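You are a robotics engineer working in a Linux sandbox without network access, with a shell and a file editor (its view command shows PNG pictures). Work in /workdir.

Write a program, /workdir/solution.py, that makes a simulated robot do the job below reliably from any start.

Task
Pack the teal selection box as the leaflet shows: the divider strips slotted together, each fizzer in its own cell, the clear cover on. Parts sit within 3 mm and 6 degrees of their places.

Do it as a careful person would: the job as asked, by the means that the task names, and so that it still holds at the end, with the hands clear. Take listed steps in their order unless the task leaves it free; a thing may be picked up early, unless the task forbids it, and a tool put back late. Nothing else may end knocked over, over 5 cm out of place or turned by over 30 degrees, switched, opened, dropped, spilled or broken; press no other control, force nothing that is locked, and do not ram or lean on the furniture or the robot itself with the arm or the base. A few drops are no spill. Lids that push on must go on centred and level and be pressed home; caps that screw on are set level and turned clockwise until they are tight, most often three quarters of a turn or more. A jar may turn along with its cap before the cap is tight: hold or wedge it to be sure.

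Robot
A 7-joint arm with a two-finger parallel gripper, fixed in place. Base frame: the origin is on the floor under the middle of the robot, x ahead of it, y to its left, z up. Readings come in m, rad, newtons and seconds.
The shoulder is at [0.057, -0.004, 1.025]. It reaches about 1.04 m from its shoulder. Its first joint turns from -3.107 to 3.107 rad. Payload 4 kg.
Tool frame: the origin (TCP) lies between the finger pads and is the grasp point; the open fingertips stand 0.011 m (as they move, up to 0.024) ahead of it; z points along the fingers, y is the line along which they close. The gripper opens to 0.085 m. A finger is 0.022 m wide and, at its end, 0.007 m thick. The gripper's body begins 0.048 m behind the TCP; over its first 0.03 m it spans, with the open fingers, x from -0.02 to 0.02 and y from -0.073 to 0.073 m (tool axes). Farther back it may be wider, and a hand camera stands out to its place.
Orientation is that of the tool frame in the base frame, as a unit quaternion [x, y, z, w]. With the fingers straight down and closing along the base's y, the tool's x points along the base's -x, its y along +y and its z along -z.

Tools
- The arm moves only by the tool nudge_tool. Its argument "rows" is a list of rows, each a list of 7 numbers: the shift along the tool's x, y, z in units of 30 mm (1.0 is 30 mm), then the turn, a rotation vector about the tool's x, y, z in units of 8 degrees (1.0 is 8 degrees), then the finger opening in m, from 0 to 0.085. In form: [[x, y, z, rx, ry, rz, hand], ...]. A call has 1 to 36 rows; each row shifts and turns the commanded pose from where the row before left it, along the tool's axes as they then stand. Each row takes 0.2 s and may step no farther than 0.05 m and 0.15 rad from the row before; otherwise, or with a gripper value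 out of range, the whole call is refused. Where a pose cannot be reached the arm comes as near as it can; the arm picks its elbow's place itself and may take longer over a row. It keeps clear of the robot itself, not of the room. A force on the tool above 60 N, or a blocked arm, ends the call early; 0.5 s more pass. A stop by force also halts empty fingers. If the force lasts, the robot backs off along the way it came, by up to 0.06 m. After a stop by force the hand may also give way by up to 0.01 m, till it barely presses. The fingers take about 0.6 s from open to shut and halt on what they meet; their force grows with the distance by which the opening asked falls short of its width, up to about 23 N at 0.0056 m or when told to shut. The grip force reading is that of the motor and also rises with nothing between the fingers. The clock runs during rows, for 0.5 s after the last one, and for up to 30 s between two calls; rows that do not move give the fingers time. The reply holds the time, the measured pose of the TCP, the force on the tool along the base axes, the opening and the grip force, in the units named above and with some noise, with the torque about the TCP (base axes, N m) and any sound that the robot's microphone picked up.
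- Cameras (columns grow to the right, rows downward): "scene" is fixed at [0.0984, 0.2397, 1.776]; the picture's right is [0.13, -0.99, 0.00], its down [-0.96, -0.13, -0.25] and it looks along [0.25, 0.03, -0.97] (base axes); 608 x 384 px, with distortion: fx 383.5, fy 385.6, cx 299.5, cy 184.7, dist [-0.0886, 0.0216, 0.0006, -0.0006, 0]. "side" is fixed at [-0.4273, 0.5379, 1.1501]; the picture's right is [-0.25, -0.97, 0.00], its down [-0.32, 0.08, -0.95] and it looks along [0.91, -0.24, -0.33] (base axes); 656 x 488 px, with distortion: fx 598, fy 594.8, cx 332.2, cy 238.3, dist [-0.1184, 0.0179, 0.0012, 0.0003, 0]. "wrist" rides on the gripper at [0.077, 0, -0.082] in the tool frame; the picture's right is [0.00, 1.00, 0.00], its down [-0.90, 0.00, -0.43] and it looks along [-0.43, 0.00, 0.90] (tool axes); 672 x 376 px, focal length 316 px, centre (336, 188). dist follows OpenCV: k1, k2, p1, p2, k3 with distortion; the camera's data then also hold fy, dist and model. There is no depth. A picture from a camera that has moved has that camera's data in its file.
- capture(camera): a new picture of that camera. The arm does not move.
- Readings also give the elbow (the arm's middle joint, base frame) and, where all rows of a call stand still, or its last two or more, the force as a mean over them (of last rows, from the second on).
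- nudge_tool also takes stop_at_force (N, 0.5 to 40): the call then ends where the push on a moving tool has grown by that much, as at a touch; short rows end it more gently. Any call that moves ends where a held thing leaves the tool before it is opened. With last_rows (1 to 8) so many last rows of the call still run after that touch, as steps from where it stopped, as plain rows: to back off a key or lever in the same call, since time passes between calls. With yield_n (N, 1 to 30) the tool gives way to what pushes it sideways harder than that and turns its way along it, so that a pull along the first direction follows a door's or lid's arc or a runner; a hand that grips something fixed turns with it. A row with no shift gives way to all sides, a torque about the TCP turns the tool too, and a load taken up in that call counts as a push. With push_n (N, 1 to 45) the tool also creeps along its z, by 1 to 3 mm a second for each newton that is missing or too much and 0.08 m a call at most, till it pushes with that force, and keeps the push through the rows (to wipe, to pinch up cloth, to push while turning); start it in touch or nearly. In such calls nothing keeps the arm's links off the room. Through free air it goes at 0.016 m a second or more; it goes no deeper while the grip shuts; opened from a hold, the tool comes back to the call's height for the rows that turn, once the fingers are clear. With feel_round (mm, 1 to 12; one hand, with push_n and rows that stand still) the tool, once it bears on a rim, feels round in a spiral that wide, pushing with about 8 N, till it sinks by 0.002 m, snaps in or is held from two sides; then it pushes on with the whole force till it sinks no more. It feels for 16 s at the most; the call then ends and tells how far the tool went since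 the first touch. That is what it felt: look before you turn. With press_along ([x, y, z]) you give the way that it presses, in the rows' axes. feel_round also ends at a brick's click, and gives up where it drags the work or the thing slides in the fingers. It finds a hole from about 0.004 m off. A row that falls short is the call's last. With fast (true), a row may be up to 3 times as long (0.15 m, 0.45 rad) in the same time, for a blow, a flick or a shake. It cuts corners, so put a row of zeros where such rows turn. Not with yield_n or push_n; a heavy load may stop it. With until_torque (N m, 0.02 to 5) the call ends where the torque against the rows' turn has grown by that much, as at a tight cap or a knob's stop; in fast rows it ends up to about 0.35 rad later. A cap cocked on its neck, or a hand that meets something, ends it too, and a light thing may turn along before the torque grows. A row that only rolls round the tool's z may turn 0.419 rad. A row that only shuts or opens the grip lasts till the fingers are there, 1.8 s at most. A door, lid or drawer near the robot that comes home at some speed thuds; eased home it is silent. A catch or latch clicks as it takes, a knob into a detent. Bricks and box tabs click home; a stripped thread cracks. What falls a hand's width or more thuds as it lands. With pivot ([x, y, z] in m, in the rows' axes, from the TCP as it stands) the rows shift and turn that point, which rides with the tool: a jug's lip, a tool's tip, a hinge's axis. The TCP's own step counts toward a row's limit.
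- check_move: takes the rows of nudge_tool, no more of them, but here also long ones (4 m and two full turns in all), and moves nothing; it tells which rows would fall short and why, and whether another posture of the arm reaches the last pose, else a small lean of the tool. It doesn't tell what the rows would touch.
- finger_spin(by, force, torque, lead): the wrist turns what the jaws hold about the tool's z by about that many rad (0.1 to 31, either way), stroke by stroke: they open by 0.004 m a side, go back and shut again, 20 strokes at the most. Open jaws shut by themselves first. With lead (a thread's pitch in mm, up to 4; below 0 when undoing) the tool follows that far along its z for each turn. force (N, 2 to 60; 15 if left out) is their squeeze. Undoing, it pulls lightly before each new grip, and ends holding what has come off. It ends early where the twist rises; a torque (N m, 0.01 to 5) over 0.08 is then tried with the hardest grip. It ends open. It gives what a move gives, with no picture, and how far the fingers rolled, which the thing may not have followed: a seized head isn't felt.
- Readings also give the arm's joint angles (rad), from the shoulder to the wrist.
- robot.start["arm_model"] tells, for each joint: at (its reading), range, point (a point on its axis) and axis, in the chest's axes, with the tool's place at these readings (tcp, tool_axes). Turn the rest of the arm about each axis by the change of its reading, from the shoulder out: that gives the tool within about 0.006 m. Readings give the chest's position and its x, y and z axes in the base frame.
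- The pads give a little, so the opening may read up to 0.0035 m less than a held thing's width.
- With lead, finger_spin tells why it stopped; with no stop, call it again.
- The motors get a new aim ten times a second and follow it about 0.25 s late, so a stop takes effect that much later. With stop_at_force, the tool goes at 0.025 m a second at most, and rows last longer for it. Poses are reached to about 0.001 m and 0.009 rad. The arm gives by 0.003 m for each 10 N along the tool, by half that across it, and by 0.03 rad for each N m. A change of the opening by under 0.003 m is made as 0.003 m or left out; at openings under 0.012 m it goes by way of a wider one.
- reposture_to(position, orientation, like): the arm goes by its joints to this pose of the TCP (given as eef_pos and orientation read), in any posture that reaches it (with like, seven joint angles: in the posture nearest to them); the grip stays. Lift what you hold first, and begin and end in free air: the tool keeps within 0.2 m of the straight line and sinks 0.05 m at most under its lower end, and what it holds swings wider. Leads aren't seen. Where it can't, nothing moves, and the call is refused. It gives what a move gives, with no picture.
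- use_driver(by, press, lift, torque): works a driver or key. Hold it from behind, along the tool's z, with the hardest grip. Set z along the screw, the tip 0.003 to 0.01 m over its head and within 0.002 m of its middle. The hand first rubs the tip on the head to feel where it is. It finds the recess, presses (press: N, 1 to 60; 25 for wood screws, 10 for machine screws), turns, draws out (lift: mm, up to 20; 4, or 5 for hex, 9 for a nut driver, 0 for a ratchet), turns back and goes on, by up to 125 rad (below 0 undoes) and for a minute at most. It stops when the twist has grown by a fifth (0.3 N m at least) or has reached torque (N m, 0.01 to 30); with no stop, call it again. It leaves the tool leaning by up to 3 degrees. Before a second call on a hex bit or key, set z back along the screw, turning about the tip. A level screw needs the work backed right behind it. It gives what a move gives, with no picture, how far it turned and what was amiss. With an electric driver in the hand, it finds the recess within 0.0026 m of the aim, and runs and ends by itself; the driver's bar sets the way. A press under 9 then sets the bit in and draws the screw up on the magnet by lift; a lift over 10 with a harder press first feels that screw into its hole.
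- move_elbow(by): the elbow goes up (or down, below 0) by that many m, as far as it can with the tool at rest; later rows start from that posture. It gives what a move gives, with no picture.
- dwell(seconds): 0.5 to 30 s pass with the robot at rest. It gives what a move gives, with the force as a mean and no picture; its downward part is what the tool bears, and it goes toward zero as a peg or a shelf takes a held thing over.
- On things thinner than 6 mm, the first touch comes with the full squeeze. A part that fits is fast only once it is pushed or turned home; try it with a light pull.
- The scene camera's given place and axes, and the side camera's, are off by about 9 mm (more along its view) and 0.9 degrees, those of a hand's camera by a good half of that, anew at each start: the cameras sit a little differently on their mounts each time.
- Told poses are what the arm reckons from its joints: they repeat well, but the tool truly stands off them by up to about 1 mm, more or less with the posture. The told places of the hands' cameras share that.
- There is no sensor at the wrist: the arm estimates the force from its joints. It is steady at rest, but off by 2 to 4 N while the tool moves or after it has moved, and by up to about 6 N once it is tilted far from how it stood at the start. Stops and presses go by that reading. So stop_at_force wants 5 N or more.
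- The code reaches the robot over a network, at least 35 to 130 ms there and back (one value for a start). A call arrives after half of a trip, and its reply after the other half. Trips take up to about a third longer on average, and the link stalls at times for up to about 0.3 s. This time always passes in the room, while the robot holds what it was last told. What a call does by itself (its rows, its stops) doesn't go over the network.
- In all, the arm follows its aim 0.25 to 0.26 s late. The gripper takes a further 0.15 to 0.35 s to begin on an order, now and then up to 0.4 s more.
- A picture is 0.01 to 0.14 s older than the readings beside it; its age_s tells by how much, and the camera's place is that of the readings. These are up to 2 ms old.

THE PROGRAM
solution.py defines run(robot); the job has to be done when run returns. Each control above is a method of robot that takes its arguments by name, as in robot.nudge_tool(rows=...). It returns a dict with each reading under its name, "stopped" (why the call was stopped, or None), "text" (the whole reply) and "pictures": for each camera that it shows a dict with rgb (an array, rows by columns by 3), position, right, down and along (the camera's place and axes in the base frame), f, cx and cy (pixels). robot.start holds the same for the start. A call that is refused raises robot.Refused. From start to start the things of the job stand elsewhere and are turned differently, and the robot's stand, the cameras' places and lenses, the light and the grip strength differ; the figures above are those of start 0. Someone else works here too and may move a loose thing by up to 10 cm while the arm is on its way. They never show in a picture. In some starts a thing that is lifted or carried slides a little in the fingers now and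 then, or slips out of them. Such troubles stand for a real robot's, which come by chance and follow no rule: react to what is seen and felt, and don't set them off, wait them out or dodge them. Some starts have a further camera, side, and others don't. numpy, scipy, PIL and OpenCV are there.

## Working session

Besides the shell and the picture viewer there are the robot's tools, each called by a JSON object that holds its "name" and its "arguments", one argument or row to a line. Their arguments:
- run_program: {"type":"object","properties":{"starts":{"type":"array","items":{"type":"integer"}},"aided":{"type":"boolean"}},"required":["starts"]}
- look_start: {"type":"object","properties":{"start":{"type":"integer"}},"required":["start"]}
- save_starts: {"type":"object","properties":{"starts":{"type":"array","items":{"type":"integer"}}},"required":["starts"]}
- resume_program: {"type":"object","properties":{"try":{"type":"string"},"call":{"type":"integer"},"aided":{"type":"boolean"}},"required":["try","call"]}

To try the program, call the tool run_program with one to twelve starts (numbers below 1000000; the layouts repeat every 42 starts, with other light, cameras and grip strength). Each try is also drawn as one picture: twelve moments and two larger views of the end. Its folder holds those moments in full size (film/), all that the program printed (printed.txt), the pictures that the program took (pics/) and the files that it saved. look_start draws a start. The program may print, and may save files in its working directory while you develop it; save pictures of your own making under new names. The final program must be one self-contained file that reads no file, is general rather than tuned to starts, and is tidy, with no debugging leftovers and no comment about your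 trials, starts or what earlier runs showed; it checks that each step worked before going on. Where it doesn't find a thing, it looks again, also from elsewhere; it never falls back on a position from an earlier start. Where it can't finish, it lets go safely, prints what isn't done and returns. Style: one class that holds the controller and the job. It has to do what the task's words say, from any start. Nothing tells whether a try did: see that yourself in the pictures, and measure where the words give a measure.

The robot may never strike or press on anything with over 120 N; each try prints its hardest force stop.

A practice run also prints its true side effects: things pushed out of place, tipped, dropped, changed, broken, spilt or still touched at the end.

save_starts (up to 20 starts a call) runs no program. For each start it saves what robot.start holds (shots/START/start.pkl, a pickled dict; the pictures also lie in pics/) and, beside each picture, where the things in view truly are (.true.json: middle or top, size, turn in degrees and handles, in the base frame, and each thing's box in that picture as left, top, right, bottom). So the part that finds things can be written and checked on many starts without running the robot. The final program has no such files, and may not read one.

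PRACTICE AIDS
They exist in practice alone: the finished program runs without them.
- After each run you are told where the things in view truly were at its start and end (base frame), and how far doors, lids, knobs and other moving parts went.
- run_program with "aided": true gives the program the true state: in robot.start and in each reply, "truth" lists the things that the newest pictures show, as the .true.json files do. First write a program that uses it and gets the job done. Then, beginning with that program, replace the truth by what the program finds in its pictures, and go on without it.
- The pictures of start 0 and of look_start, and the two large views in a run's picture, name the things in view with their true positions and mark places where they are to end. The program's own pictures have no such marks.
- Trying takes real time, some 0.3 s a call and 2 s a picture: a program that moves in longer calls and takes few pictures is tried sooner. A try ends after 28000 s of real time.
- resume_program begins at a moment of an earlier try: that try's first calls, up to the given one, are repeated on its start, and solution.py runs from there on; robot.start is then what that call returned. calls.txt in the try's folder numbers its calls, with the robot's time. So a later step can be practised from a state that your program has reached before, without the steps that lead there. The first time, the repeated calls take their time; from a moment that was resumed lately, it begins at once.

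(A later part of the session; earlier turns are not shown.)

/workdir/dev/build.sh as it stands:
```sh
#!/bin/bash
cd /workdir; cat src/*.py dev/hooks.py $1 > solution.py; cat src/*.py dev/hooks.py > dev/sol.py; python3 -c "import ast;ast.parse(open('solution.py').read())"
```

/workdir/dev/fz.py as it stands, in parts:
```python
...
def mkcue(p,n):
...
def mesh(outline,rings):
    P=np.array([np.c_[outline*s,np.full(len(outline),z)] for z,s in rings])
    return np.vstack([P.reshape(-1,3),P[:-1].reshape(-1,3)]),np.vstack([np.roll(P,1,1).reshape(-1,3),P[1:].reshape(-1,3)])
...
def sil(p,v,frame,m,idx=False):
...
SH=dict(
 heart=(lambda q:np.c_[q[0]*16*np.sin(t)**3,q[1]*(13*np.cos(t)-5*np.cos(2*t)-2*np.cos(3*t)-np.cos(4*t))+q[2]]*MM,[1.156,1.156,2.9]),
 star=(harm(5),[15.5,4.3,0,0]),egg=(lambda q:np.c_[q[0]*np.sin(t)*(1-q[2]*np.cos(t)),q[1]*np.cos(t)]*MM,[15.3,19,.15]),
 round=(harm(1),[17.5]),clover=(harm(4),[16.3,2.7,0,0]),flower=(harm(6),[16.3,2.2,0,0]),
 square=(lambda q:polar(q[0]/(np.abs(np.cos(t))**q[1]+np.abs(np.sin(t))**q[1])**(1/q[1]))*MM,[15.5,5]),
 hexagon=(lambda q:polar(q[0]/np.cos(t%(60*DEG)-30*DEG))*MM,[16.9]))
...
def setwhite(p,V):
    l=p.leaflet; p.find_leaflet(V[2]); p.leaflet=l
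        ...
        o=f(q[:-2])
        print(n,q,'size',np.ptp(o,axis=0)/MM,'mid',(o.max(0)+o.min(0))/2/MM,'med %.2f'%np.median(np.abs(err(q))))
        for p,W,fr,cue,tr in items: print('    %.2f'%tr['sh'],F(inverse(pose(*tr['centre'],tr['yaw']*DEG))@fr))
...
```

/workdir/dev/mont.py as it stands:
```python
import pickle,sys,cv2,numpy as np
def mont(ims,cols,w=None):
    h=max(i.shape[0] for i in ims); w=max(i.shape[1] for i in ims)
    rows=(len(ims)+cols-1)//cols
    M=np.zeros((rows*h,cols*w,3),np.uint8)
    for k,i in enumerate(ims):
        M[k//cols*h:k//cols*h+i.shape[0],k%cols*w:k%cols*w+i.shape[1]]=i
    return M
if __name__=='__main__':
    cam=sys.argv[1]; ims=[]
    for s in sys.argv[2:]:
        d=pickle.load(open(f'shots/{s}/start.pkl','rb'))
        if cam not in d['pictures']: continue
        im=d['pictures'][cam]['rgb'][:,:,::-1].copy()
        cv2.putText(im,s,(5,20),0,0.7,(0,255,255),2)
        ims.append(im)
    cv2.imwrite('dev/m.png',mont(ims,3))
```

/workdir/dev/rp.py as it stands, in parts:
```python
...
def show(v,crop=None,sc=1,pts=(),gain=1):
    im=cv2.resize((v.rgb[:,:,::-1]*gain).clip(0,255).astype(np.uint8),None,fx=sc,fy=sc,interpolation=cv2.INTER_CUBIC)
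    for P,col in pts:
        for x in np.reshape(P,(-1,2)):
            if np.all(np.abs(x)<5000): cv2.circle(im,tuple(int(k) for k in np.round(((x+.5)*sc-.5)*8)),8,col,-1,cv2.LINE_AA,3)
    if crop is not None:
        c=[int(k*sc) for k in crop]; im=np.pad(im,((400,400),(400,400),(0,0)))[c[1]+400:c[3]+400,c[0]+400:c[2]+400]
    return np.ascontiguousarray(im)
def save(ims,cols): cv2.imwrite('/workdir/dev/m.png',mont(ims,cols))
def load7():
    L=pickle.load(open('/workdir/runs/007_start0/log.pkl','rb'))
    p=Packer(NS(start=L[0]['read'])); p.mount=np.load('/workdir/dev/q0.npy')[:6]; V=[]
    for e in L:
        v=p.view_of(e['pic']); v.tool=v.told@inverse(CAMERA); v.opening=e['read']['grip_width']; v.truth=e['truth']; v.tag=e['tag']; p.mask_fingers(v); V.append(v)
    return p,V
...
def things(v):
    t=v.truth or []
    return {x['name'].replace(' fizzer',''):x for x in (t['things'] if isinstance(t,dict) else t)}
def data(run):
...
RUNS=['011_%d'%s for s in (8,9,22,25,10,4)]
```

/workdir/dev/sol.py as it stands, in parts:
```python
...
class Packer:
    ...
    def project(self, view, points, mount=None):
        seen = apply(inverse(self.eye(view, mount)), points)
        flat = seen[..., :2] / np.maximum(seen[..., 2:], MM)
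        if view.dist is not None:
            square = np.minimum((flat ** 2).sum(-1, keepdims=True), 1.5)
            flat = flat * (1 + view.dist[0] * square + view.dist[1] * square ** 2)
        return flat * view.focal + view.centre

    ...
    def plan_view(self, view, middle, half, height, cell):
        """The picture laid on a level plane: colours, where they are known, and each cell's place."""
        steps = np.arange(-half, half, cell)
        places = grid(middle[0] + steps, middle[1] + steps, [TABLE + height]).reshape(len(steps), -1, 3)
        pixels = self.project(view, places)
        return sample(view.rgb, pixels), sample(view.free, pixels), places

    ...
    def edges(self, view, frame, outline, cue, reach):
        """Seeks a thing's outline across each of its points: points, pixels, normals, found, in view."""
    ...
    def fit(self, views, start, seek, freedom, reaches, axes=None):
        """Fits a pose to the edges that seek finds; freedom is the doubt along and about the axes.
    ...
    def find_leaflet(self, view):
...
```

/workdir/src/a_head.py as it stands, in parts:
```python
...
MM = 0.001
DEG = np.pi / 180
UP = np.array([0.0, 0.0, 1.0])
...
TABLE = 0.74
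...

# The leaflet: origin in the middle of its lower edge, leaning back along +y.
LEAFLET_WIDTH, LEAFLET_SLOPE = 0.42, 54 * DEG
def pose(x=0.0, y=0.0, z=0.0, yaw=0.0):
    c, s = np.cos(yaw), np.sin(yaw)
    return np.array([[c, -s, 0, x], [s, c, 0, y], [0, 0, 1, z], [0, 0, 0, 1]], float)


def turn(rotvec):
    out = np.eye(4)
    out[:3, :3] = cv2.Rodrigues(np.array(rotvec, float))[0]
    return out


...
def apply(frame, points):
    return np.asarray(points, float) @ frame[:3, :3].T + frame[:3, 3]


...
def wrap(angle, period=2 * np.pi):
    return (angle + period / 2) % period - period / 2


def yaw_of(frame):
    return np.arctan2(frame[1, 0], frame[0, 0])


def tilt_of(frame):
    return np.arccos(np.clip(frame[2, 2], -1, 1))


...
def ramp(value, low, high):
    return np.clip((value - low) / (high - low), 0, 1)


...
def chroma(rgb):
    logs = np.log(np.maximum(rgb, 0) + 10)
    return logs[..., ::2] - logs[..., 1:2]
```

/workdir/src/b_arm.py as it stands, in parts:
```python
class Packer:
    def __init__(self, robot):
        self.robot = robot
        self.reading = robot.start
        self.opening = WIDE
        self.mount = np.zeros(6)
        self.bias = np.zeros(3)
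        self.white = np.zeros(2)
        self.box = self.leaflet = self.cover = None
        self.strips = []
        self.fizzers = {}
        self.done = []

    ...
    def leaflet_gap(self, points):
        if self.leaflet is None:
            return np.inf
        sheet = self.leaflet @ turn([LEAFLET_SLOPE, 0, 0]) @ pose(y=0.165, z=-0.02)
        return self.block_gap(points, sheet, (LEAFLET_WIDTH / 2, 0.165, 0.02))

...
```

View /workdir/dev/m.png

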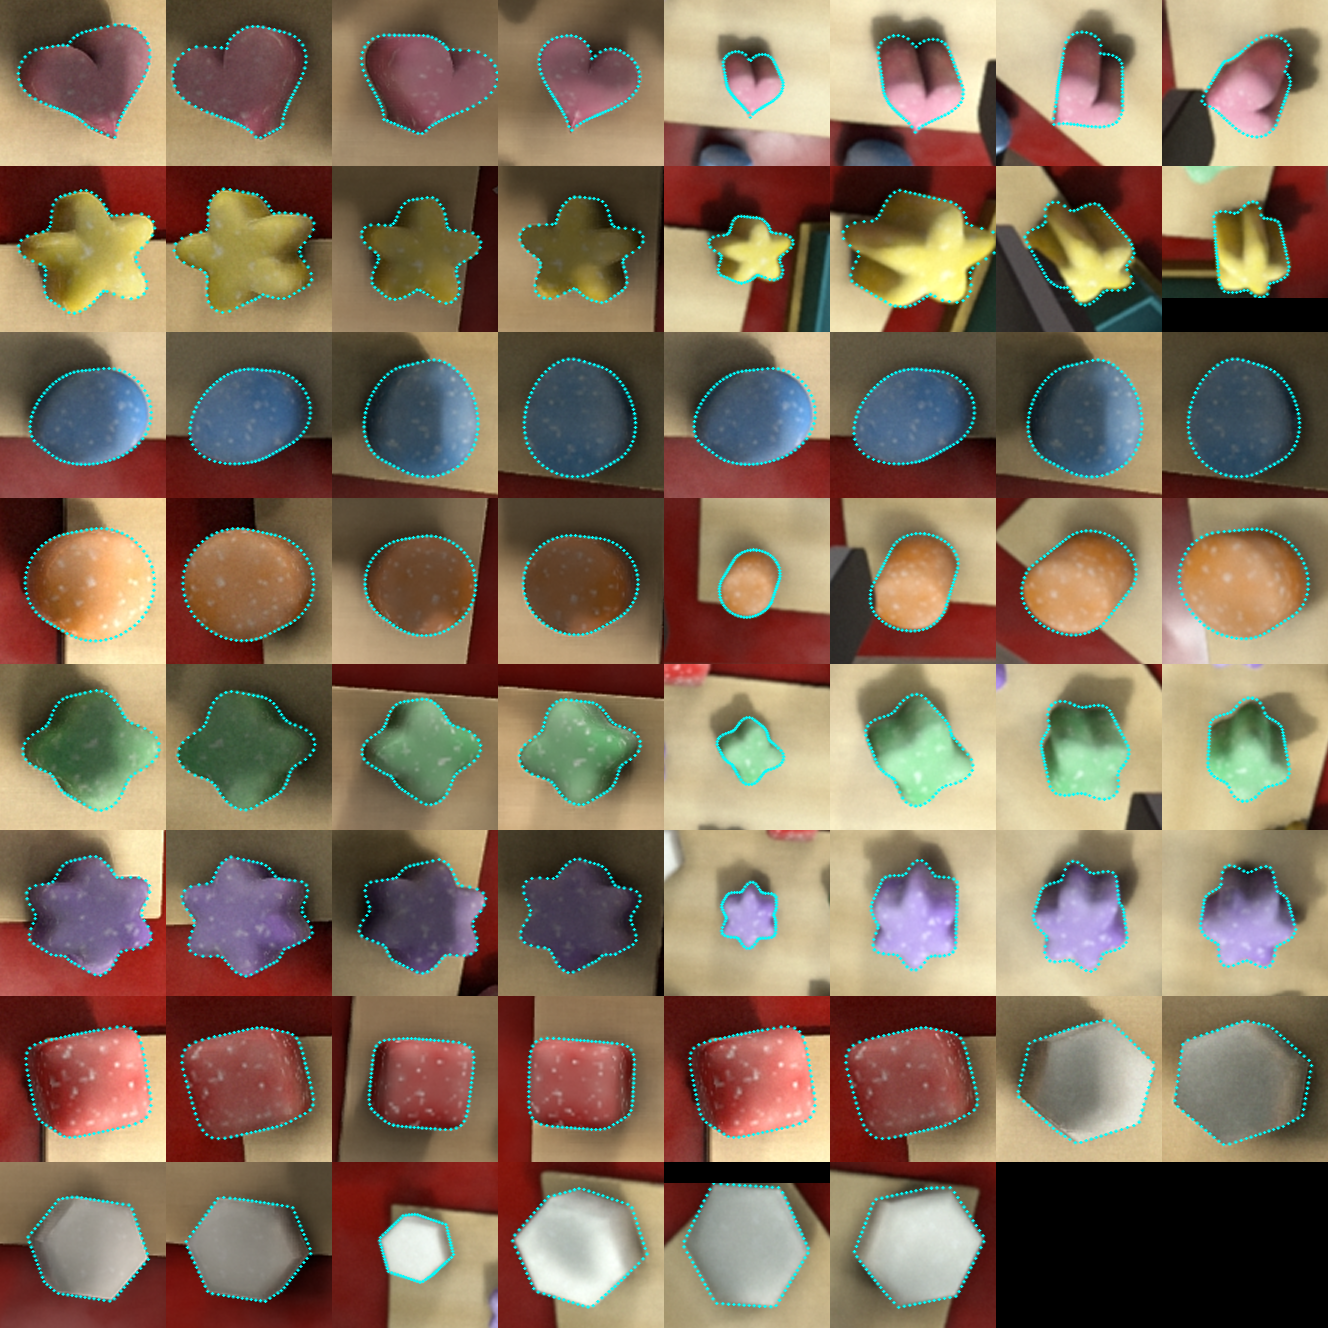

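```bash
cd /workdir; cat > dev/fz2.py <<'E'
from fz import *
def mk(p,n,lum):
    base=mkcue(p,n)
    def cue(rgb):
        x=rgb*np.exp(-np.r_[p.white[0],0,p.white[1]]); m=x.mean(-1,keepdims=True)
        return (x-(1-lum)*m)*(130/(m.mean(-2,keepdims=True)+30)),base(rgb)[1]
    return cue
D=[]
for r in RUNS:
    p,V,G=data(r); setwhite(p,V); D.append((p,{n:[V[i] for i in G[n]] for n in N}))
p,V=load7(); p.white=np.array([0.0,-0.03]); D.append((p,{n:[v for v in V[28:36] if n in things(v)] for n in N}))
def rings(r): return [(-.016,1),(.016-r[0]*MM,1),(.016-r[1]*MM,1-r[2]),(.016,1-r[3])]
for lum in (0.15,0.35,0.7):
    print('lum',lum)
    for n in N:
        f,q=SH[n]; q=np.r_[q[:2] if n in('star','clover','flower') else q,5,1.5,.06,.2]; items=[]
        for p,W in D:
            tr=[things(v).get(n) for v in W[n]]
            if None in tr or tr[0]['tilt']>0 or tr[0]['centre']!=tr[-1]['centre']: continue
            items.append([p,W[n],pose(*tr[0]['centre'][:2],TABLE+(.0235 if tr[0]['centre'][2]>.76 else .016),tr[0]['yaw']*DEG),mk(p,n,lum),tr[0]])
        for it in range(4):
            m=mesh(f(q[:-4]),rings(q[-4:])); obs=[]
            for I in items:
                p,W,fr,cue,tr=I
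                seek=lambda v,fr,reach:p.edges(v,fr,sil(p,v,fr,m),cue,reach)
                fr[2,3]=TABLE+(.023 if tr['centre'][2]>.76 else .016)
                I[2],sh=p.fit(W,fr,seek,(.003,.003,0.0002,0,0,.1),(6,4,3) if it==0 else (3,)); I[4]['sh']=sh
                for v in W:
                    pts,px,nr,ok,seen=seek(v,I[2],4); obs.append((p,v,I[2],sil(p,v,I[2],m,True),px,nr,ok&seen))
            def err(q):
                a,b=mesh(f(q[:-4]),rings(q[-4:]))
                return np.concatenate([((p.project(v,apply(fr,a[k]*(1-tt)+b[k]*tt))-px)*nr).sum(1)[ok] for p,v,fr,(k,tt),px,nr,ok in obs]+[(q[-4:]-(5,1.5,.06,.2))/(1,.3,.03,.05)*.3])
            q=least_squares(err,q,loss='cauchy',f_scale=.5).x
        o=f(q[:-4])
        print(n,q,'size',np.ptp(o,axis=0)/MM,'med %.2f'%np.median(np.abs(err(q))),' '.join('%.2f/%.1f'%(I[4]['sh'],(I[2][2,3]-.763)/MM) for I in items))
E
cd dev; time python3 fz2.py
```

```text
lum 0.15
heart [1.138 1.141 2.843 5.312 1.935 0.064 0.234] size [36.409 32.981] med 0.20 0.63/-0.2 0.82/0.2 0.83/0.2 0.94/-0.2 0.87/-0.1 0.50/-0.7
star [15.67   4.231  5.869  2.367  0.061  0.267] size [37.854 36.645] med 0.38 0.81/0.4 0.98/0.0 0.88/-0.1 0.91/-0.0 0.94/0.2 0.72/0.0
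egg [14.796 18.833  0.159  5.287  0.94   0.076  0.2  ] size [29.918 37.666] med 0.26 0.91/0.1 1.00/-0.0 0.98/-0.0 1.00/0.0
round [17.321  5.521  2.343  0.062  0.202] size [34.641 34.641] med 0.36 0.79/0.2 0.97/0.2 0.97/0.1 0.95/0.2 0.96/-0.1 0.97/-0.0 0.83/0.1
clover [15.632  2.995  5.466  1.915  0.067  0.197] size [37.253 37.253] med 0.22 0.46/-0.3 0.81/0.2 0.74/-0.2 0.72/-0.3 0.72/-0.4 0.78/-0.3 0.61/-0.8
flower [15.734  2.623  5.331  1.899  0.064  0.166] size [32.625 36.715] med 0.26 0.62/0.1 0.85/-0.2 0.88/0.0 0.73/-0.5
square [15.425  5.903  5.436  1.429  0.087  0.2  ] size [30.851 30.851] med 0.19 0.81/0.3 0.80/-0.1 0.94/-7.1
hexagon [16.924  5.68   1.814  0.07   0.245] size [33.849 39.085] med 0.20 0.58/-0.3 0.89/-0.2 0.76/0.0 0.77/-0.4 0.91/0.1 0.63/-0.0
lum 0.35
heart [1.14  1.142 2.842 5.351 1.975 0.064 0.234] size [36.467 32.996] med 0.21 0.67/-0.1 0.83/0.2 0.86/0.1 0.93/-0.2 0.93/-0.1 0.50/-0.6
star [15.651  4.221  5.856  2.48   0.059  0.277] size [37.799 36.592] med 0.36 0.84/0.5 1.00/0.1 0.90/-0.1 0.95/0.1 0.95/0.3 0.76/0.1
egg [14.798 18.841  0.158  5.302  0.835  0.079  0.2  ] size [29.921 37.681] med 0.26 0.91/0.1 1.00/-0.1 0.98/-0.0 1.00/0.0
round [17.335  5.661  2.438  0.061  0.203] size [34.669 34.669] med 0.34 0.80/0.2 0.97/0.3 0.97/0.0 0.97/0.2 0.98/0.1 0.98/-0.1 0.84/0.0
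clover [15.641  3.008  5.462  1.848  0.069  0.192] size [37.298 37.298] med 0.22 0.48/-0.3 0.83/0.2 0.74/-0.2 0.75/-0.3 0.73/-0.4 0.79/-0.3 0.62/-0.8
flower [15.692  2.674  5.361  1.646  0.07   0.175] size [32.624 36.732] med 0.26 0.65/0.2 0.85/-0.2 0.88/0.0 0.73/-0.6
square [15.415  5.957  5.407  1.532  0.087  0.2  ] size [30.829 30.829] med 0.19 0.83/0.2 0.84/-0.1 0.96/-7.1
hexagon [16.881  5.667  1.509  0.077  0.237] size [33.762 38.985] med 0.21 0.59/-0.3 0.89/-0.1 0.82/0.0 0.82/-0.4 0.90/0.1 0.64/-0.2
lum 0.7
heart [1.141 1.142 2.84  5.398 2.012 0.063 0.235] size [36.504 32.996] med 0.22 0.68/-0.1 0.82/0.1 0.89/0.1 0.91/-0.2 0.95/-0.2 0.49/-0.6
star [15.671  4.203  5.842  2.486  0.058  0.275] size [37.803 36.598] med 0.35 0.87/0.5 0.99/0.1 0.92/-0.1 0.97/0.1 0.95/0.3 0.76/0.1
egg [14.798 18.851  0.158  5.352  0.868  0.079  0.2  ] size [29.922 37.703] med 0.27 0.92/0.2 0.97/-0.1 0.97/0.0 0.99/0.0
round [17.334  5.696  2.394  0.062  0.202] size [34.667 34.667] med 0.36 0.83/0.2 0.97/0.3 0.95/-0.0 0.98/0.2 0.99/-0.1 0.98/-0.1 0.84/-0.0
clover [15.641  3.019  5.488  1.855  0.069  0.191] size [37.321 37.321] med 0.23 0.51/-0.2 0.84/0.2 0.75/-0.2 0.78/-0.2 0.73/-0.3 0.82/-0.2 0.61/-0.8
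flower [15.665  2.704  5.454  1.556  0.073  0.179] size [32.619 36.739] med 0.27 0.66/0.2 0.85/-0.1 0.89/-0.0 0.72/-0.6
square [15.389  6.003  5.267  1.58   0.087  0.2  ] size [30.778 30.778] med 0.23 0.81/0.2 0.86/-0.0 0.96/-7.0
hexagon [16.858  5.644  1.457  0.078  0.233] size [33.716 38.932] med 0.22 0.64/-0.3 0.88/-0.1 0.85/0.0 0.84/-0.4 0.90/0.1 0.67/-0.2
real	0m21.237s
user	0m20.643s
sys	0m0.774s
```

```bash
cd /workdir; cat > dev/fz3.py <<'E'
from fz import *
def mk(p,n,lum):
    base=mkcue(p,n)
    def cue(rgb):
        x=rgb*np.exp(-np.r_[p.white[0],0,p.white[1]]); m=x.mean(-1,keepdims=True)
        return (x-(1-lum)*m)*(130/(m.mean(-2,keepdims=True)+30)),base(rgb)[1]
    return cue
ims=[]
for r in ('011_8','011_22'):
  p,V,G=data(r); setwhite(p,V)
  L=[]
  for n in N:
    v=V[G[n][0]]; tr=things(v)[n]; x=p.project(v,np.array(tr['centre'])).astype(int); c=(x[0]-56,x[1]-56,x[0]+56,x[1]+56)
    ims.append(show(v,c,1.5,gain=1.5)[:166,:166]); w=NS(rgb=np.repeat(mkcue(p,n)(cv2.GaussianBlur(v.rgb,(0,0),.8))[1][...,None]*255,3,2)); L.append(show(w,c,1.5)[:166,:166])
  ims+=L
p,V=load7(); p.white=np.array([0.0,-0.03])
for k in (29,32):
  L=[]
  for n in N:
    v=V[k]; tr=things(v)[n]; x=p.project(v,np.array(tr['centre'])).astype(int); c=(x[0]-56,x[1]-56,x[0]+56,x[1]+56)
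    ims.append(show(v,c,1.5,gain=1.2)[:166,:166]); w=NS(rgb=np.repeat(mkcue(p,n)(cv2.GaussianBlur(v.rgb,(0,0),.8))[1][...,None]*255,3,2)); L.append(show(w,c,1.5)[:166,:166])
  ims+=L
save(ims,8)
E
cd dev; time python3 fz3.py
```

```text
real	0m5.292s
user	0m4.969s
sys	0m0.493s
```

View /workdir/dev/m.png

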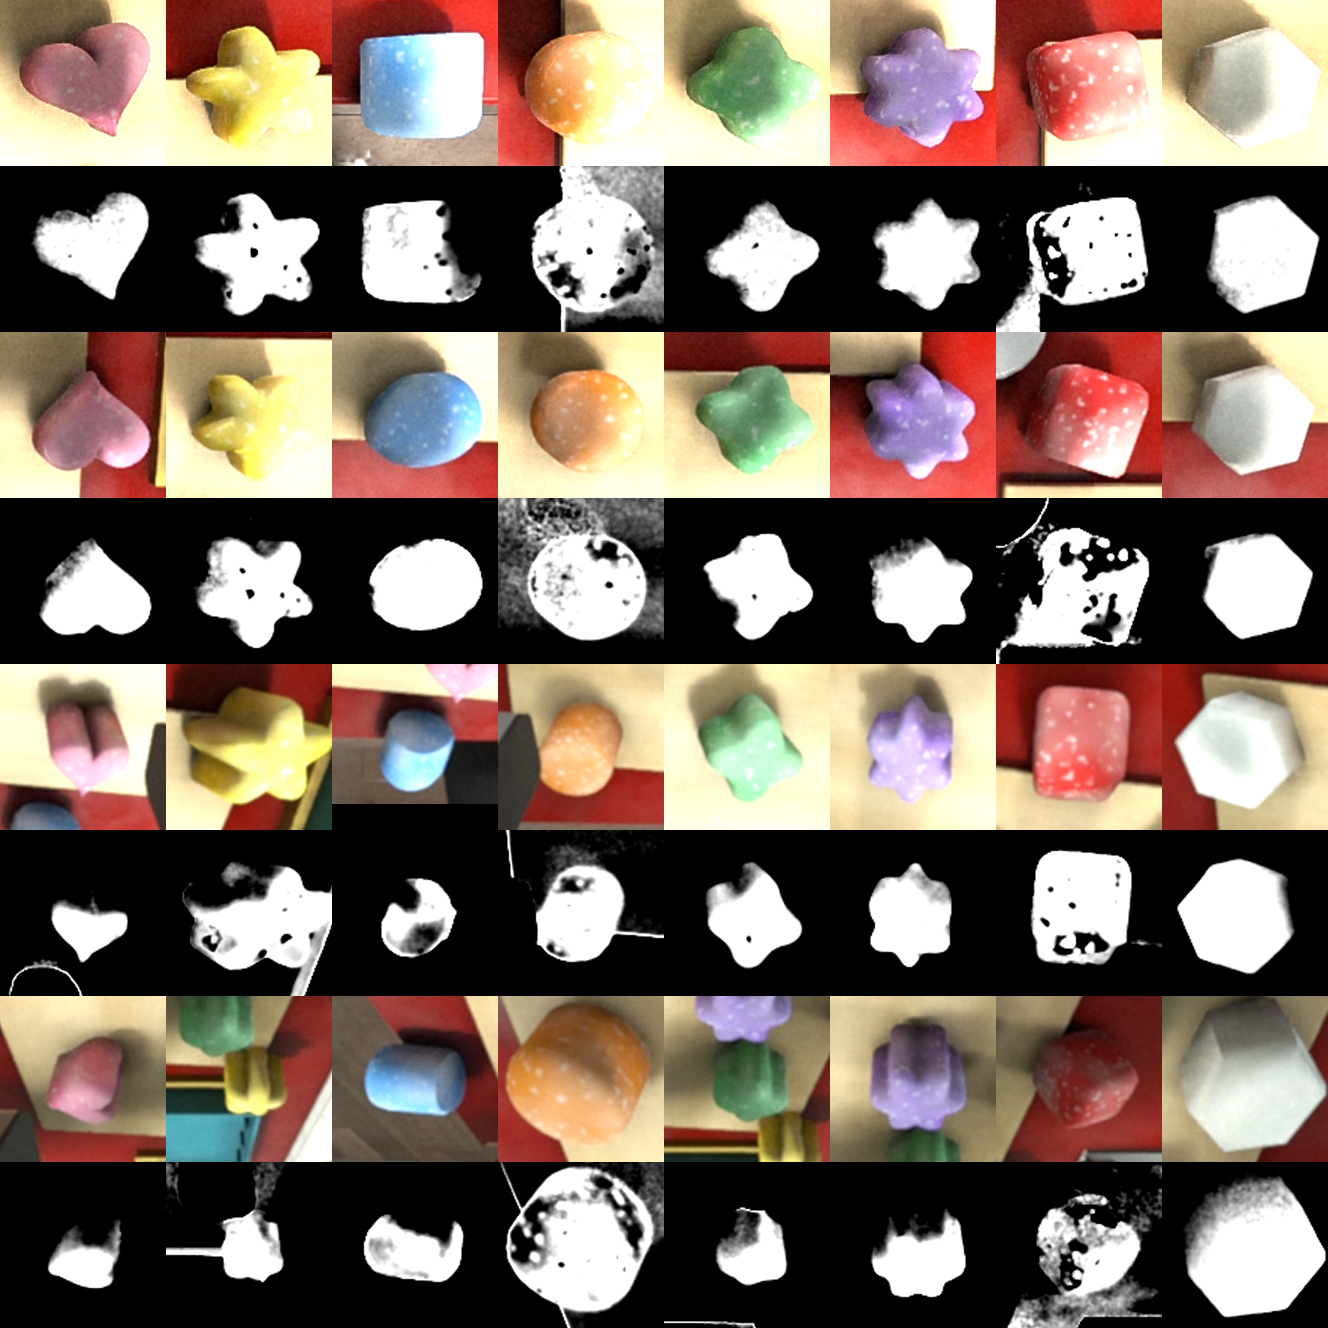

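```bash
cd /workdir; python3 - <<'E'
s=open('src/a_head.py').read()
s=s.replace('''# The leaflet: origin''','''# The fizzers in the leaflet's order: origin in the middle, axes as the box's once packed.
# Their cell, colour (as chroma), symmetry and the ways to close the fingers on them, in degrees.
FIZZERS = {"heart": ((-1.5, 0.5), (0.35, 0.15), 1, (90,)),
           "star": ((-0.5, 0.5), (0.06, -0.54), 5, (90,)),
           "egg": ((0.5, 0.5), (-0.27, 0.27), 1, (0,)),
           "round": ((1.5, 0.5), (0.3, -0.31), 24, (0,)),
           "clover": ((-1.5, -0.5), (-0.34, -0.235), 4, (45,)),
           "flower": ((-0.5, -0.5), (0.105, 0.36), 6, (0,)),
           "square": ((0.5, -0.5), (0.55, 0.02), 4, (0,)),
           "hexagon": ((1.5, -0.5), (-0.02, 0.01), 6, (0,))}
TALL = 0.032

# The leaflet: origin''')
s+='''

def fizzer_outline(name):
    t = np.arange(60) * 6 * DEG
    sin, cos = np.sin(t), np.cos(t)
    if name == "heart":
        return np.c_[18.3 * sin ** 3, 2.9 + 1.145 * np.cos(np.outer(t, (1, 2, 3, 4))) @ (13, -5, -2, -1)] * MM
    if name == "egg":
        return np.c_[15 * sin * (1 - 0.16 * cos), 18.9 * cos] * MM
    radius = {"star": 15.7 + 4.25 * np.cos(5 * t), "round": 17.4, "clover": 15.8 + 3 * np.cos(4 * t),
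              "flower": 15.75 + 2.7 * np.cos(6 * t), "square": 15.45 / (sin ** 6 + cos ** 6) ** (1 / 6),
              "hexagon": 16.9 / np.cos(t % (60 * DEG) - 30 * DEG)}[name]
    return np.c_[radius * sin, radius * cos] * MM


def fizzer_rings(name):
    """The outline at the flat foot, and at three heights of the rounded top."""
    outline = fizzer_outline(name)
    return np.array([np.c_[outline * scale, np.full(len(outline), TALL / 2 - depth)]
                     for depth, scale in ((TALL, 1), (0.0055, 1), (0.0018, 0.93), (0, 0.79))])
'''
open('src/a_head.py','w').write(s)
E
cat > src/f_fizz.py <<'E'

    # ------------------------------------------------------------------ seeing the fizzers

    def tint(self, fizzer, rgb):
        """How far colours are from a fizzer's, which may be paler or deeper by the light."""
        seen = chroma(rgb) - self.white
        depth = np.clip(seen @ fizzer.colour / (fizzer.colour @ fizzer.colour), 0.78, 1.6)
        off = np.linalg.norm(seen - depth[..., None] * fizzer.colour, axis=-1) / (0.6 + 0.4 * depth)
        return off + 0.2 * ramp(rgb.max(-1), 55, 25)

    def seek_fizzer(self, fizzer):
        starts = np.vstack([*fizzer.rings, *fizzer.rings[:-1]])
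        ends = np.vstack([*np.roll(fizzer.rings, 1, 1), *fizzer.rings[1:]])
        angles = np.arange(72) * 5 * DEG + 0.01
        rays = np.c_[np.cos(angles), np.sin(angles)].astype(np.float32)
        across = rays[:, ::-1] * np.float32([1, -1])

        def cue(rgb):
            grey = rgb.mean(-1, keepdims=True)
            signal = (rgb - 0.6 * grey) * 90 / (grey.mean(-2, keepdims=True) + 30)
            return signal, 0.5 + 0.5 * ramp(self.tint(fizzer, rgb), 0.35, 0.1)

        def seek(view, frame, reach):
            centre = self.project(view, frame[:3, 3])
            a, b = ((self.project(view, apply(frame, p)) - centre).T.astype(np.float32) for p in (starts, ends))
            part = across @ a / (across @ (a - b) + 1e-9)
            radius = np.where((part >= 0) & (part <= 1), rays @ a + part * (rays @ (b - a)), -1)
            outermost = radius.argmax(1)
            tangents = (ends - starts)[outermost]
            points = starts[outermost] + part[np.arange(len(rays)), outermost, None] * tangents
            return self.edges(view, frame, (points, tangents, points), cue, reach)

        return seek

    def spot_fizzer(self, fizzer, view, middle, half):
        """Places where a patch of a fizzer's colour and size stands out, best first, with their scores."""
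        rgb, free, places = self.plan_view(view, middle, half, 0.024, 0.002)
        like = ramp(self.tint(fizzer, cv2.GaussianBlur(rgb, (0, 0), 0.8)), 0.13, 0.05) * free
        radius = np.hypot(*np.mgrid[-17:18, -17:18]) * 0.002
        disc, ring = radius < 0.016, (radius > 0.026) & (radius < 0.034)
        score = cv2.filter2D(like, -1, disc / disc.sum() - 1.5 * ring / ring.sum())
        peaks = (score == cv2.dilate(score, np.ones((17, 17)))) & (score > 0.25)
        spots = sorted(zip(score[peaks], places[peaks]), key=lambda spot: -spot[0])
        return [(value, place) for value, place in spots
                if self.leaflet_gap(place[None] - UP * 0.02) > 0.008]

    def fizzer_guesses(self, fizzer, point):
        """Poses in which a fizzer may rest at a point: upright, on its head, or on a side."""
        period = 2 * np.pi / fizzer.symmetry
        yaws = np.arange(0, period - 1e-6, period / np.ceil(period / (24 * DEG)))
        guesses = [pose(*point, yaw) @ turn([flip, 0, 0]) for yaw in yaws for flip in (0, np.pi)]
        rolls = {"heart": (0, 125, -125), "egg": (90, -90)}.get(fizzer.name, (fizzer.closing + 90,))
        return guesses + [pose(*point, yaw) @ turn([-np.pi / 2, 0, 0]) @ pose(yaw=roll * DEG)
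                          for yaw in np.arange(12) * 30 * DEG for roll in rolls]

    def measure_fizzer(self, fizzer, views, point):
        """The best of all resting poses near a point, and the share of its outline that is seen."""
        seek = self.seek_fizzer(fizzer)
        freedom = (0.004, 0.004, 0.004, 0.1, 0.1, 0.2)
        fits = [self.fit(views, guess, seek, freedom, (11, 7, 5)) for guess in self.fizzer_guesses(fizzer, point)]
        fits.sort(key=lambda fit: -fit[1])
        fits = [self.fit(views, frame, seek, freedom, (7, 5, 4, 4)) for frame, _ in fits[:10]]
        self.note("fits", [(round(tilt_of(f) / DEG), s) for f, s in sorted(fits, key=lambda fit: -fit[1])])
        return max(fits, key=lambda fit: fit[1] + 0.02 * fit[0][2, 2])
E
python3 - <<'E'
s=open('/workdir/src/b_arm.py').read()
s=s.replace('''        self.fizzers = {}
''','''        self.fizzers = [SimpleNamespace(name=name, cell=np.array(cell), colour=np.array(colour), symmetry=symmetry,
                                        closing=closing, rings=fizzer_rings(name), frame=None)
                        for name, (cell, colour, symmetry, closing) in FIZZERS.items()]
''')
open('/workdir/src/b_arm.py','w').write(s)
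s=open('/workdir/src/a_head.py').read()
import re
s=re.sub(r", \((\d+),\)\)",r", \1)",s)
open('/workdir/src/a_head.py','w').write(s)
E
dev/build.sh; cat > dev/t6.py <<'E'
from rp import *
def setwhite(p,V):
    l=p.leaflet; p.find_leaflet(V[2]); p.leaflet=l
if __name__=='__main__':
  ims=[]
  for r in (sys.argv[1:] or RUNS):
    p,V,G=data(r); setwhite(p,V); print(r)
    for z in p.fizzers:
        if z.name not in G: continue
        W=[V[i] for i in G[z.name]]; tr=things(W[1]).get(z.name); c=np.array(tr['centre'])
        sp=p.spot_fizzer(z,V[G['survey'][0]],(p.box[:3,3]-.25*p.leaflet[:3,0]),.36)
        sp2=[p.spot_fizzer(z,v,c,.1) for v in W]
        print(' ',z.name,tr['tilt'],'survey',['%.2f@%.0f'%(s,np.linalg.norm(x[:2]-c[:2])/MM) for s,x in sp[:4]],'near',[['%.2f@%.0f'%(s,np.linalg.norm(x[:2]-c[:2])/MM) for s,x in q[:2]] for q in sp2])
        pts=[q[0][1] for q in sp2 if q]
        if not pts: continue
        t0=time.time(); fr,sh=p.measure_fizzer(z,W,np.mean(pts,0)-UP*.004)
        print('        share %.2f'%sh,(fr[:3,3]-c)/MM,'tilt %.1f'%(tilt_of(fr)/DEG),'yaw err %.1f'%(wrap(yaw_of(fr)-tr['yaw']*DEG,2*np.pi/z.symmetry)/DEG),'%.1fs'%(time.time()-t0))
        if tr['tilt']>0 or sh<.8:
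          for v in W:
            x=p.project(v,fr[:3,3]).astype(int); ims.append(show(v,(x[0]-56,x[1]-56,x[0]+56,x[1]+56),1.5,[(p.project(v,apply(fr,p.seek_fizzer(z)(v,fr,3)[0])),(255,255,0)),(p.project(v,apply(fr,z.rings[3][::3])),(0,255,0))],1.3)[:166,:166])
  save(ims,8)
E
cd dev; time python3 t6.py
```

```text
011_8
  heart 0 survey ['0.80@5'] near [['0.75@4'], ['0.78@4']]
fits [[179 0.97] [179 0.97] [1 0.95] [1 0.95] [82 0.49] [82 0.49] [178 0.49] [102 0.45] [13 0.45] [5 0.41]]
        share 0.95 [ 0.658 -0.013 -0.08 ] tilt 0.8 yaw err 0.0 1.0s
  star 0 survey ['0.88@1'] near [['0.86@3'], ['0.95@2']]
fits [[0 0.97] [0 0.97] [180 0.95] [180 0.95] [90 0.37] [93 0.36] [85 0.35] [99 0.35] [84 0.33] [98 0.30]]
        share 0.97 [-0.942 -0.188  0.474] tilt 0.2 yaw err -0.3 0.4s
  egg 90 survey ['0.87@3'] near [['0.82@6'], ['0.89@3']]
fits [[92 0.95] [94 0.94] [92 0.88] [92 0.88] [89 0.79] [89 0.79] [86 0.74] [89 0.68] [87 0.68] [87 0.65]]
        share 0.95 [0.887 0.105 0.605] tilt 91.8 yaw err 9.0 0.8s
  round 0 survey ['0.72@3', '0.33@186', '0.32@84', '0.26@62'] near [['0.76@6', '0.46@56'], ['0.71@4']]
fits [[180 0.91] [1 0.91] [93 0.41] [93 0.41] [86 0.41] [91 0.40] [91 0.37] [93 0.36] [91 0.34] [90 0.34]]
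        share 0.91 [ 0.106 -0.843  0.272] tilt 0.6 yaw err 1.7 0.3s
  clover 0 survey ['0.78@2'] near [['0.76@4'], ['0.77@4']]
fits [[180 1.00] [180 1.00] [180 1.00] [0 0.98] [0 0.98] [0 0.98] [89 0.47] [88 0.46] [103 0.43] [91 0.41]]
        share 0.98 [ 0.085 -0.283 -0.386] tilt 0.2 yaw err -0.2 0.4s
  flower 0 survey ['0.75@6'] near [['0.83@3'], ['0.89@3']]
fits [[180 0.98] [180 0.98] [180 0.98] [0 0.95] [0 0.95] [0 0.95] [88 0.45] [91 0.44] [91 0.38] [91 0.38]]
        share 0.95 [ 0.042 -0.642  0.505] tilt 0.1 yaw err 0.2 0.4s
  square 0 survey ['0.99@3', '0.67@264', '0.53@189', '0.52@183'] near [['0.87@6', '0.59@73'], ['0.99@2']]
fits [[180 0.97] [180 0.97] [180 0.96] [0 0.95] [0 0.94] [95 0.72] [89 0.70] [96 0.63] [87 0.61] [92 0.44]]
        share 0.95 [ 0.585 -0.348  0.291] tilt 0.3 yaw err -0.0 0.4s
  hexagon 0 survey ['1.00@2', '0.93@307', '0.78@190', '0.69@167'] near [['0.99@4', '0.58@102'], ['0.95@4', '0.56@113']]
fits [[179 0.92] [179 0.92] [179 0.92] [1 0.91] [1 0.91] [1 0.91] [93 0.50] [91 0.45] [91 0.45] [88 0.40]]
        share 0.91 [-0.173 -0.534 -0.3  ] tilt 1.0 yaw err 0.2 0.4s
011_9
  heart 0 survey ['0.90@52', '0.39@116', '0.32@90'] near [['0.93@6', '0.34@105'], ['0.89@4']]
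fits [[3 0.97] [3 0.97] [3 0.97] [177 0.95] [177 0.95] [177 0.95] [3 0.50] [84 0.47] [93 0.45] [177 0.45]]
        share 0.97 [ 1.401 -0.051  0.515] tilt 2.8 yaw err 0.1 1.0s
  star 0 survey ['1.00@2'] near [['0.99@2'], ['0.98@2']]
fits [[0 0.98] [0 0.98] [0 0.98] [180 0.96] [180 0.96] [90 0.40] [96 0.39] [93 0.38] [89 0.35] [80 0.33]]
        share 0.98 [-0.686 -1.653 -0.204] tilt 0.1 yaw err -0.2 0.4s
  egg 90 survey ['0.97@2'] near [['1.00@2'], ['0.98@3']]
fits [[91 0.87] [91 0.87] [90 0.83] [90 0.83] [92 0.80] [92 0.80] [92 0.78] [92 0.78] [85 0.66] [96 0.62]]
        share 0.87 [ 0.882 -0.785 -0.309] tilt 91.0 yaw err 8.4 0.8s
  round 0 survey ['0.97@3', '0.27@222'] near [['0.96@3'], ['0.89@6']]
fits [[1 0.97] [179 0.97] [90 0.45] [92 0.44] [90 0.44] [89 0.44] [92 0.42] [90 0.41] [92 0.41] [92 0.38]]
        share 0.97 [0.892 0.083 0.65 ] tilt 0.6 yaw err 4.4 0.3s
  clover 0 survey ['0.92@2'] near [['0.96@4'], ['0.97@2']]
fits [[179 0.96] [179 0.96] [1 0.94] [1 0.94] [1 0.94] [92 0.53] [91 0.53] [104 0.49] [88 0.49] [174 0.48]]
        share 0.94 [ 1.643 -0.929  0.423] tilt 0.7 yaw err 0.1 0.4s
  flower 17 survey ['1.00@4'] near [['0.98@2'], ['0.99@2']]
fits [[16 0.89] [16 0.89] [164 0.84] [164 0.84] [98 0.46] [98 0.45] [98 0.44] [83 0.42] [80 0.39] [97 0.36]]
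        share 0.89 [ 1.646 -0.412 -0.431] tilt 16.3 yaw err -0.3 0.4s
  square 0 survey ['0.96@1', '0.72@279', '0.61@167', '0.53@162'] near [['0.98@0', '0.50@69'], ['0.98@3']]
fits [[179 0.99] [179 0.99] [179 0.99] [0 0.98] [0 0.98] [0 0.98] [96 0.75] [87 0.73] [91 0.60] [92 0.58]]
        share 0.98 [ 0.374 -0.36  -0.4  ] tilt 0.4 yaw err -0.4 0.4s
  hexagon 0 survey ['1.00@2', '0.89@180', '0.81@296', '0.73@298'] near [['1.00@3', '0.63@118'], ['1.00@3', '0.75@104']]
fits [[179 0.98] [179 0.98] [179 0.98] [0 0.97] [0 0.96] [0 0.96] [89 0.50] [91 0.49] [91 0.48] [92 0.46]]
        share 0.97 [ 0.472 -0.935 -0.194] tilt 0.4 yaw err 0.5 0.4s
011_22
  heart 0 survey ['0.89@10', '0.37@114', '0.26@122'] near [['0.88@6', '0.41@106'], ['0.92@4', '0.28@100']]
fits [[1 0.98] [1 0.98] [179 0.97] [179 0.97] [78 0.56] [85 0.53] [1 0.46] [6 0.45] [178 0.42] [177 0.41]]
        share 0.98 [-0.055 -0.789  0.244] tilt 0.6 yaw err -0.2 1.0s
  star 0 survey ['0.96@2'] near [['0.95@3'], ['0.99@2']]
fits [[0 0.94] [0 0.94] [180 0.94] [180 0.94] [84 0.41] [96 0.38] [92 0.35] [96 0.35] [89 0.34] [81 0.33]]
        share 0.94 [-1.347 -0.635 -0.569] tilt 0.3 yaw err 0.0 0.4s
  egg 0 survey ['0.97@3'] near [['0.96@3'], ['0.98@2']]
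fits [[0 1.00] [0 1.00] [0 1.00] [0 1.00] [179 0.99] [179 0.99] [179 0.99] [179 0.99] [179 0.99] [172 0.67]]
        share 1.00 [-0.382 -0.646  0.611] tilt 0.5 yaw err 1.3 0.8s
  round 0 survey ['0.86@4'] near [['0.86@4'], ['0.70@4']]
fits [[180 0.94] [0 0.94] [91 0.46] [91 0.44] [89 0.42] [90 0.41] [92 0.41] [92 0.40] [93 0.40] [90 0.38]]
        share 0.94 [-0.335 -0.387  0.067] tilt 0.3 yaw err 6.4 0.3s
  clover 0 survey ['0.89@1'] near [['0.90@3'], ['0.92@2']]
fits [[180 0.98] [180 0.98] [180 0.97] [0 0.94] [0 0.94] [0 0.94] [90 0.49] [101 0.45] [89 0.45] [85 0.44]]
        share 0.94 [-0.015 -0.854 -0.504] tilt 0.5 yaw err -0.4 0.4s
  flower 15 survey [] near [['0.90@2'], ['0.99@0']]
fits [[13 0.98] [13 0.98] [166 0.97] [166 0.97] [11 0.56] [95 0.44] [91 0.43] [169 0.37] [89 0.36] [88 0.32]]
        share 0.98 [-0.157 -0.43  -0.017] tilt 13.3 yaw err 0.3 0.4s
  square 90 survey ['0.73@4', '0.72@320', '0.64@275', '0.63@229'] near [['0.68@3', '0.51@108'], ['0.74@4', '0.41@98']]
fits [[91 0.87] [91 0.79] [91 0.79] [176 0.73] [176 0.72] [81 0.67] [100 0.66] [8 0.64] [8 0.62] [9 0.61]]
        share 0.87 [ 0.252 -0.359  0.964] tilt 90.6 yaw err 6.0 0.4s
  hexagon 0 survey ['1.00@2', '0.78@291', '0.76@175', '0.75@135'] near [['1.00@4', '0.33@105'], ['1.00@4', '0.67@109']]
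fits [[0 0.97] [0 0.97] [180 0.97] [0 0.97] [180 0.97] [180 0.97] [92 0.48] [90 0.47] [91 0.46] [91 0.44]]
        share 0.97 [ 0.034 -0.527  0.097] tilt 0.3 yaw err -0.2 0.4s
011_25
  heart 17 survey ['0.35@117'] near [['0.97@6'], ['0.88@6']]
fits [[164 0.95] [164 0.95] [11 0.91] [11 0.90] [97 0.56] [80 0.53] [79 0.52] [93 0.51] [79 0.48] [78 0.48]]
        share 0.95 [ 0.622  0.422 -3.114] tilt 163.9 yaw err -179.9 1.0s
  star 0 survey ['1.00@2'] near [['0.98@3'], ['0.99@0']]
fits [[0 0.94] [0 0.94] [0 0.93] [180 0.92] [180 0.92] [89 0.35] [87 0.34] [87 0.31] [92 0.31] [92 0.31]]
        share 0.94 [ 0.169 -1.645 -0.12 ] tilt 0.2 yaw err -0.1 0.4s
  egg 0 survey ['0.97@2'] near [['1.00@4'], ['1.00@3']]
fits [[0 1.00] [0 1.00] [0 1.00] [0 1.00] [0 1.00] [180 0.99] [180 0.99] [180 0.99] [180 0.99] [173 0.64]]
        share 1.00 [ 0.966 -0.197  0.243] tilt 0.3 yaw err 0.3 0.6s
  round 0 survey ['0.74@6'] near [['0.85@4'], ['0.70@6']]
fits [[179 0.98] [0 0.97] [94 0.44] [88 0.42] [88 0.41] [96 0.40] [91 0.39] [91 0.39] [92 0.39] [92 0.38]]
        share 0.97 [ 0.671 -0.107  0.036] tilt 0.3 yaw err 5.7 0.2s
  clover 0 survey ['0.91@3'] near [['0.91@3'], ['0.95@0']]
fits [[180 0.98] [180 0.98] [180 0.98] [0 0.96] [0 0.96] [0 0.96] [88 0.48] [100 0.46] [100 0.45] [89 0.45]]
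        share 0.96 [ 1.006 -0.77  -0.433] tilt 0.3 yaw err 0.3 0.3s
  flower 0 survey ['0.93@4'] near [['0.94@3'], ['0.96@0']]
fits [[180 0.96] [180 0.96] [0 0.95] [0 0.94] [89 0.41] [93 0.39] [88 0.36] [92 0.36] [90 0.34] [90 0.28]]
        share 0.95 [ 1.323 -0.47  -0.074] tilt 0.2 yaw err 0.2 0.3s
  square 90 survey ['0.79@289', '0.76@6', '0.55@216', '0.53@351'] near [['0.49@2', '0.38@113'], ['0.73@4']]
fits [[4 0.93] [4 0.93] [176 0.88] [176 0.88] [87 0.84] [96 0.76] [91 0.75] [90 0.60] [90 0.60] [94 0.55]]
        share 0.93 [ 0.809 -1.233  2.921] tilt 3.5 yaw err -0.2 0.3s
  hexagon 0 survey ['1.00@3', '0.73@286', '0.72@200', '0.65@180'] near [['1.00@4', '1.00@3'], ['1.00@3', '0.41@105']]
fits [[179 0.96] [179 0.96] [179 0.96] [1 0.96] [0 0.96] [0 0.96] [93 0.48] [90 0.46] [92 0.44] [92 0.43]]
        share 0.96 [ 0.276 -0.015 -0.526] tilt 0.5 yaw err -0.4 0.3s
011_10
  heart 0 survey ['0.89@5'] near [['0.90@6'], ['0.90@4']]
fits [[1 0.96] [1 0.96] [1 0.96] [179 0.96] [179 0.96] [101 0.60] [95 0.51] [85 0.50] [171 0.50] [85 0.50]]
        share 0.96 [ 0.733 -0.179 -0.328] tilt 1.0 yaw err 0.6 0.8s
  star 17 survey ['0.98@1'] near [['0.84@2'], ['0.98@0']]
fits [[15 0.93] [15 0.93] [164 0.88] [165 0.88] [165 0.87] [86 0.36] [92 0.36] [92 0.35] [94 0.32] [84 0.28]]
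        share 0.93 [-1.117 -0.604 -0.857] tilt 15.2 yaw err 1.7 0.3s
  egg 0 survey ['0.94@2'] near [['1.00@2'], ['0.99@3']]
fits [[1 0.99] [1 0.99] [1 0.99] [1 0.99] [179 0.99] [179 0.99] [179 0.99] [179 0.99] [179 0.99] [179 0.58]]
        share 0.99 [ 0.078 -0.102  0.214] tilt 0.9 yaw err 2.6 0.6s
  round 0 survey ['0.93@3'] near [['0.94@4'], ['0.95@2']]
fits [[0 1.00] [180 0.99] [91 0.42] [91 0.42] [91 0.42] [91 0.42] [91 0.41] [91 0.40] [91 0.39] [92 0.38]]
        share 1.00 [ 0.136 -0.276 -0.045] tilt 0.3 yaw err 2.2 0.3s
  clover 0 survey ['0.88@2'] near [['0.91@3'], ['0.92@2']]
fits [[180 0.98] [180 0.98] [1 0.95] [1 0.95] [1 0.95] [90 0.50] [87 0.50] [90 0.49] [103 0.45] [96 0.37]]
        share 0.95 [ 0.222  0.633 -0.654] tilt 0.6 yaw err 0.3 0.3s
  flower 0 survey ['0.98@0'] near [['0.97@3'], ['0.99@0']]
fits [[0 0.99] [0 0.99] [0 0.99] [180 0.99] [180 0.99] [180 0.99] [90 0.42] [90 0.41] [90 0.39] [91 0.38]]
        share 0.99 [ 0.316 -0.413  0.197] tilt 0.3 yaw err 0.1 0.3s
  square 21 survey ['0.48@45', '0.47@132', '0.42@96'] near [['0.55@6', '0.31@46'], ['0.94@3', '0.55@55']]
fits [[3 0.76] [177 0.73] [177 0.73] [3 0.67] [87 0.61] [87 0.60] [99 0.55] [89 0.52] [87 0.49] [93 0.47]]
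        share 0.76 [-0.793 -1.379 -0.274] tilt 2.8 yaw err -1.9 0.3s
  hexagon 17 survey ['0.99@4', '0.80@136', '0.64@157', '0.63@180'] near [['1.00@2', '0.65@96'], ['1.00@2', '0.63@116']]
fits [[164 0.99] [164 0.98] [15 0.97] [15 0.97] [7 0.75] [173 0.75] [87 0.47] [96 0.46] [95 0.44] [90 0.42]]
        share 0.97 [-0.237 -0.093 -0.54 ] tilt 14.8 yaw err 0.2 0.3s
011_4
  heart 0 survey ['0.89@6'] near [['0.92@6'], ['0.90@4', '0.45@100']]
fits [[179 0.99] [179 0.99] [179 0.98] [1 0.98] [1 0.98] [1 0.98] [94 0.51] [88 0.49] [22 0.48] [180 0.46]]
        share 0.98 [-0.041 -1.418 -0.204] tilt 0.8 yaw err -0.2 0.7s
  star 0 survey ['1.00@2'] near [['0.99@2'], ['0.98@3']]
fits [[180 0.93] [180 0.93] [0 0.92] [0 0.92] [0 0.92] [86 0.38] [90 0.37] [91 0.37] [89 0.31] [101 0.31]]
        share 0.92 [-0.555 -1.944  0.292] tilt 0.4 yaw err 0.1 0.3s
  egg 0 survey ['1.00@1'] near [['1.00@2'], ['1.00@0']]
fits [[179 1.00] [179 1.00] [179 1.00] [179 1.00] [1 1.00] [1 1.00] [1 1.00] [1 1.00] [1 1.00] [1 0.59]]
        share 1.00 [ 0.343 -0.314  0.293] tilt 0.6 yaw err 0.0 0.6s
  round 0 survey ['0.77@4'] near [['0.80@2'], ['0.70@4']]
fits [[179 1.00] [1 1.00] [91 0.44] [91 0.44] [91 0.42] [92 0.42] [91 0.42] [91 0.41] [90 0.40] [92 0.39]]
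        share 1.00 [ 0.006 -0.502 -0.468] tilt 0.6 yaw err -3.2 0.3s
  clover 0 survey ['0.95@1'] near [['0.94@3'], ['0.93@0']]
fits [[180 0.99] [180 0.99] [180 0.99] [0 0.97] [0 0.97] [0 0.97] [89 0.48] [90 0.48] [90 0.46] [105 0.45]]
        share 0.97 [ 0.674 -0.546 -0.586] tilt 0.3 yaw err -0.2 0.3s
  flower 23 survey ['1.00@2'] near [['0.94@0'], ['0.99@2']]
fits [[159 0.94] [20 0.90] [9 0.71] [167 0.69] [104 0.47] [99 0.47] [88 0.46] [77 0.42] [93 0.42] [168 0.39]]
        share 0.94 [ 1.151 -1.968 -2.941] tilt 158.7 yaw err 3.3 0.3s
  square 0 survey ['0.98@2', '0.62@232', '0.50@221', '0.50@258'] near [['0.97@4', '0.70@71'], ['1.00@2', '0.33@77']]
fits [[0 0.97] [0 0.97] [179 0.97] [179 0.97] [179 0.97] [0 0.97] [84 0.82] [83 0.82] [88 0.59] [88 0.58]]
        share 0.97 [ 0.154 -0.346 -0.51 ] tilt 0.3 yaw err 0.1 0.3s
  hexagon 0 survey ['1.00@1', '0.64@134', '0.63@299', '0.62@138'] near [['1.00@3', '1.00@4'], ['1.00@2', '1.00@2']]
fits [[179 0.99] [180 0.99] [180 0.99] [1 0.99] [1 0.99] [1 0.99] [92 0.50] [91 0.42] [89 0.40] [92 0.39]]
        share 0.99 [ 0.329 -1.237  0.08 ] tilt 0.6 yaw err 0.3 0.3s
real	0m29.434s
user	0m29.411s
sys	0m0.332s
```

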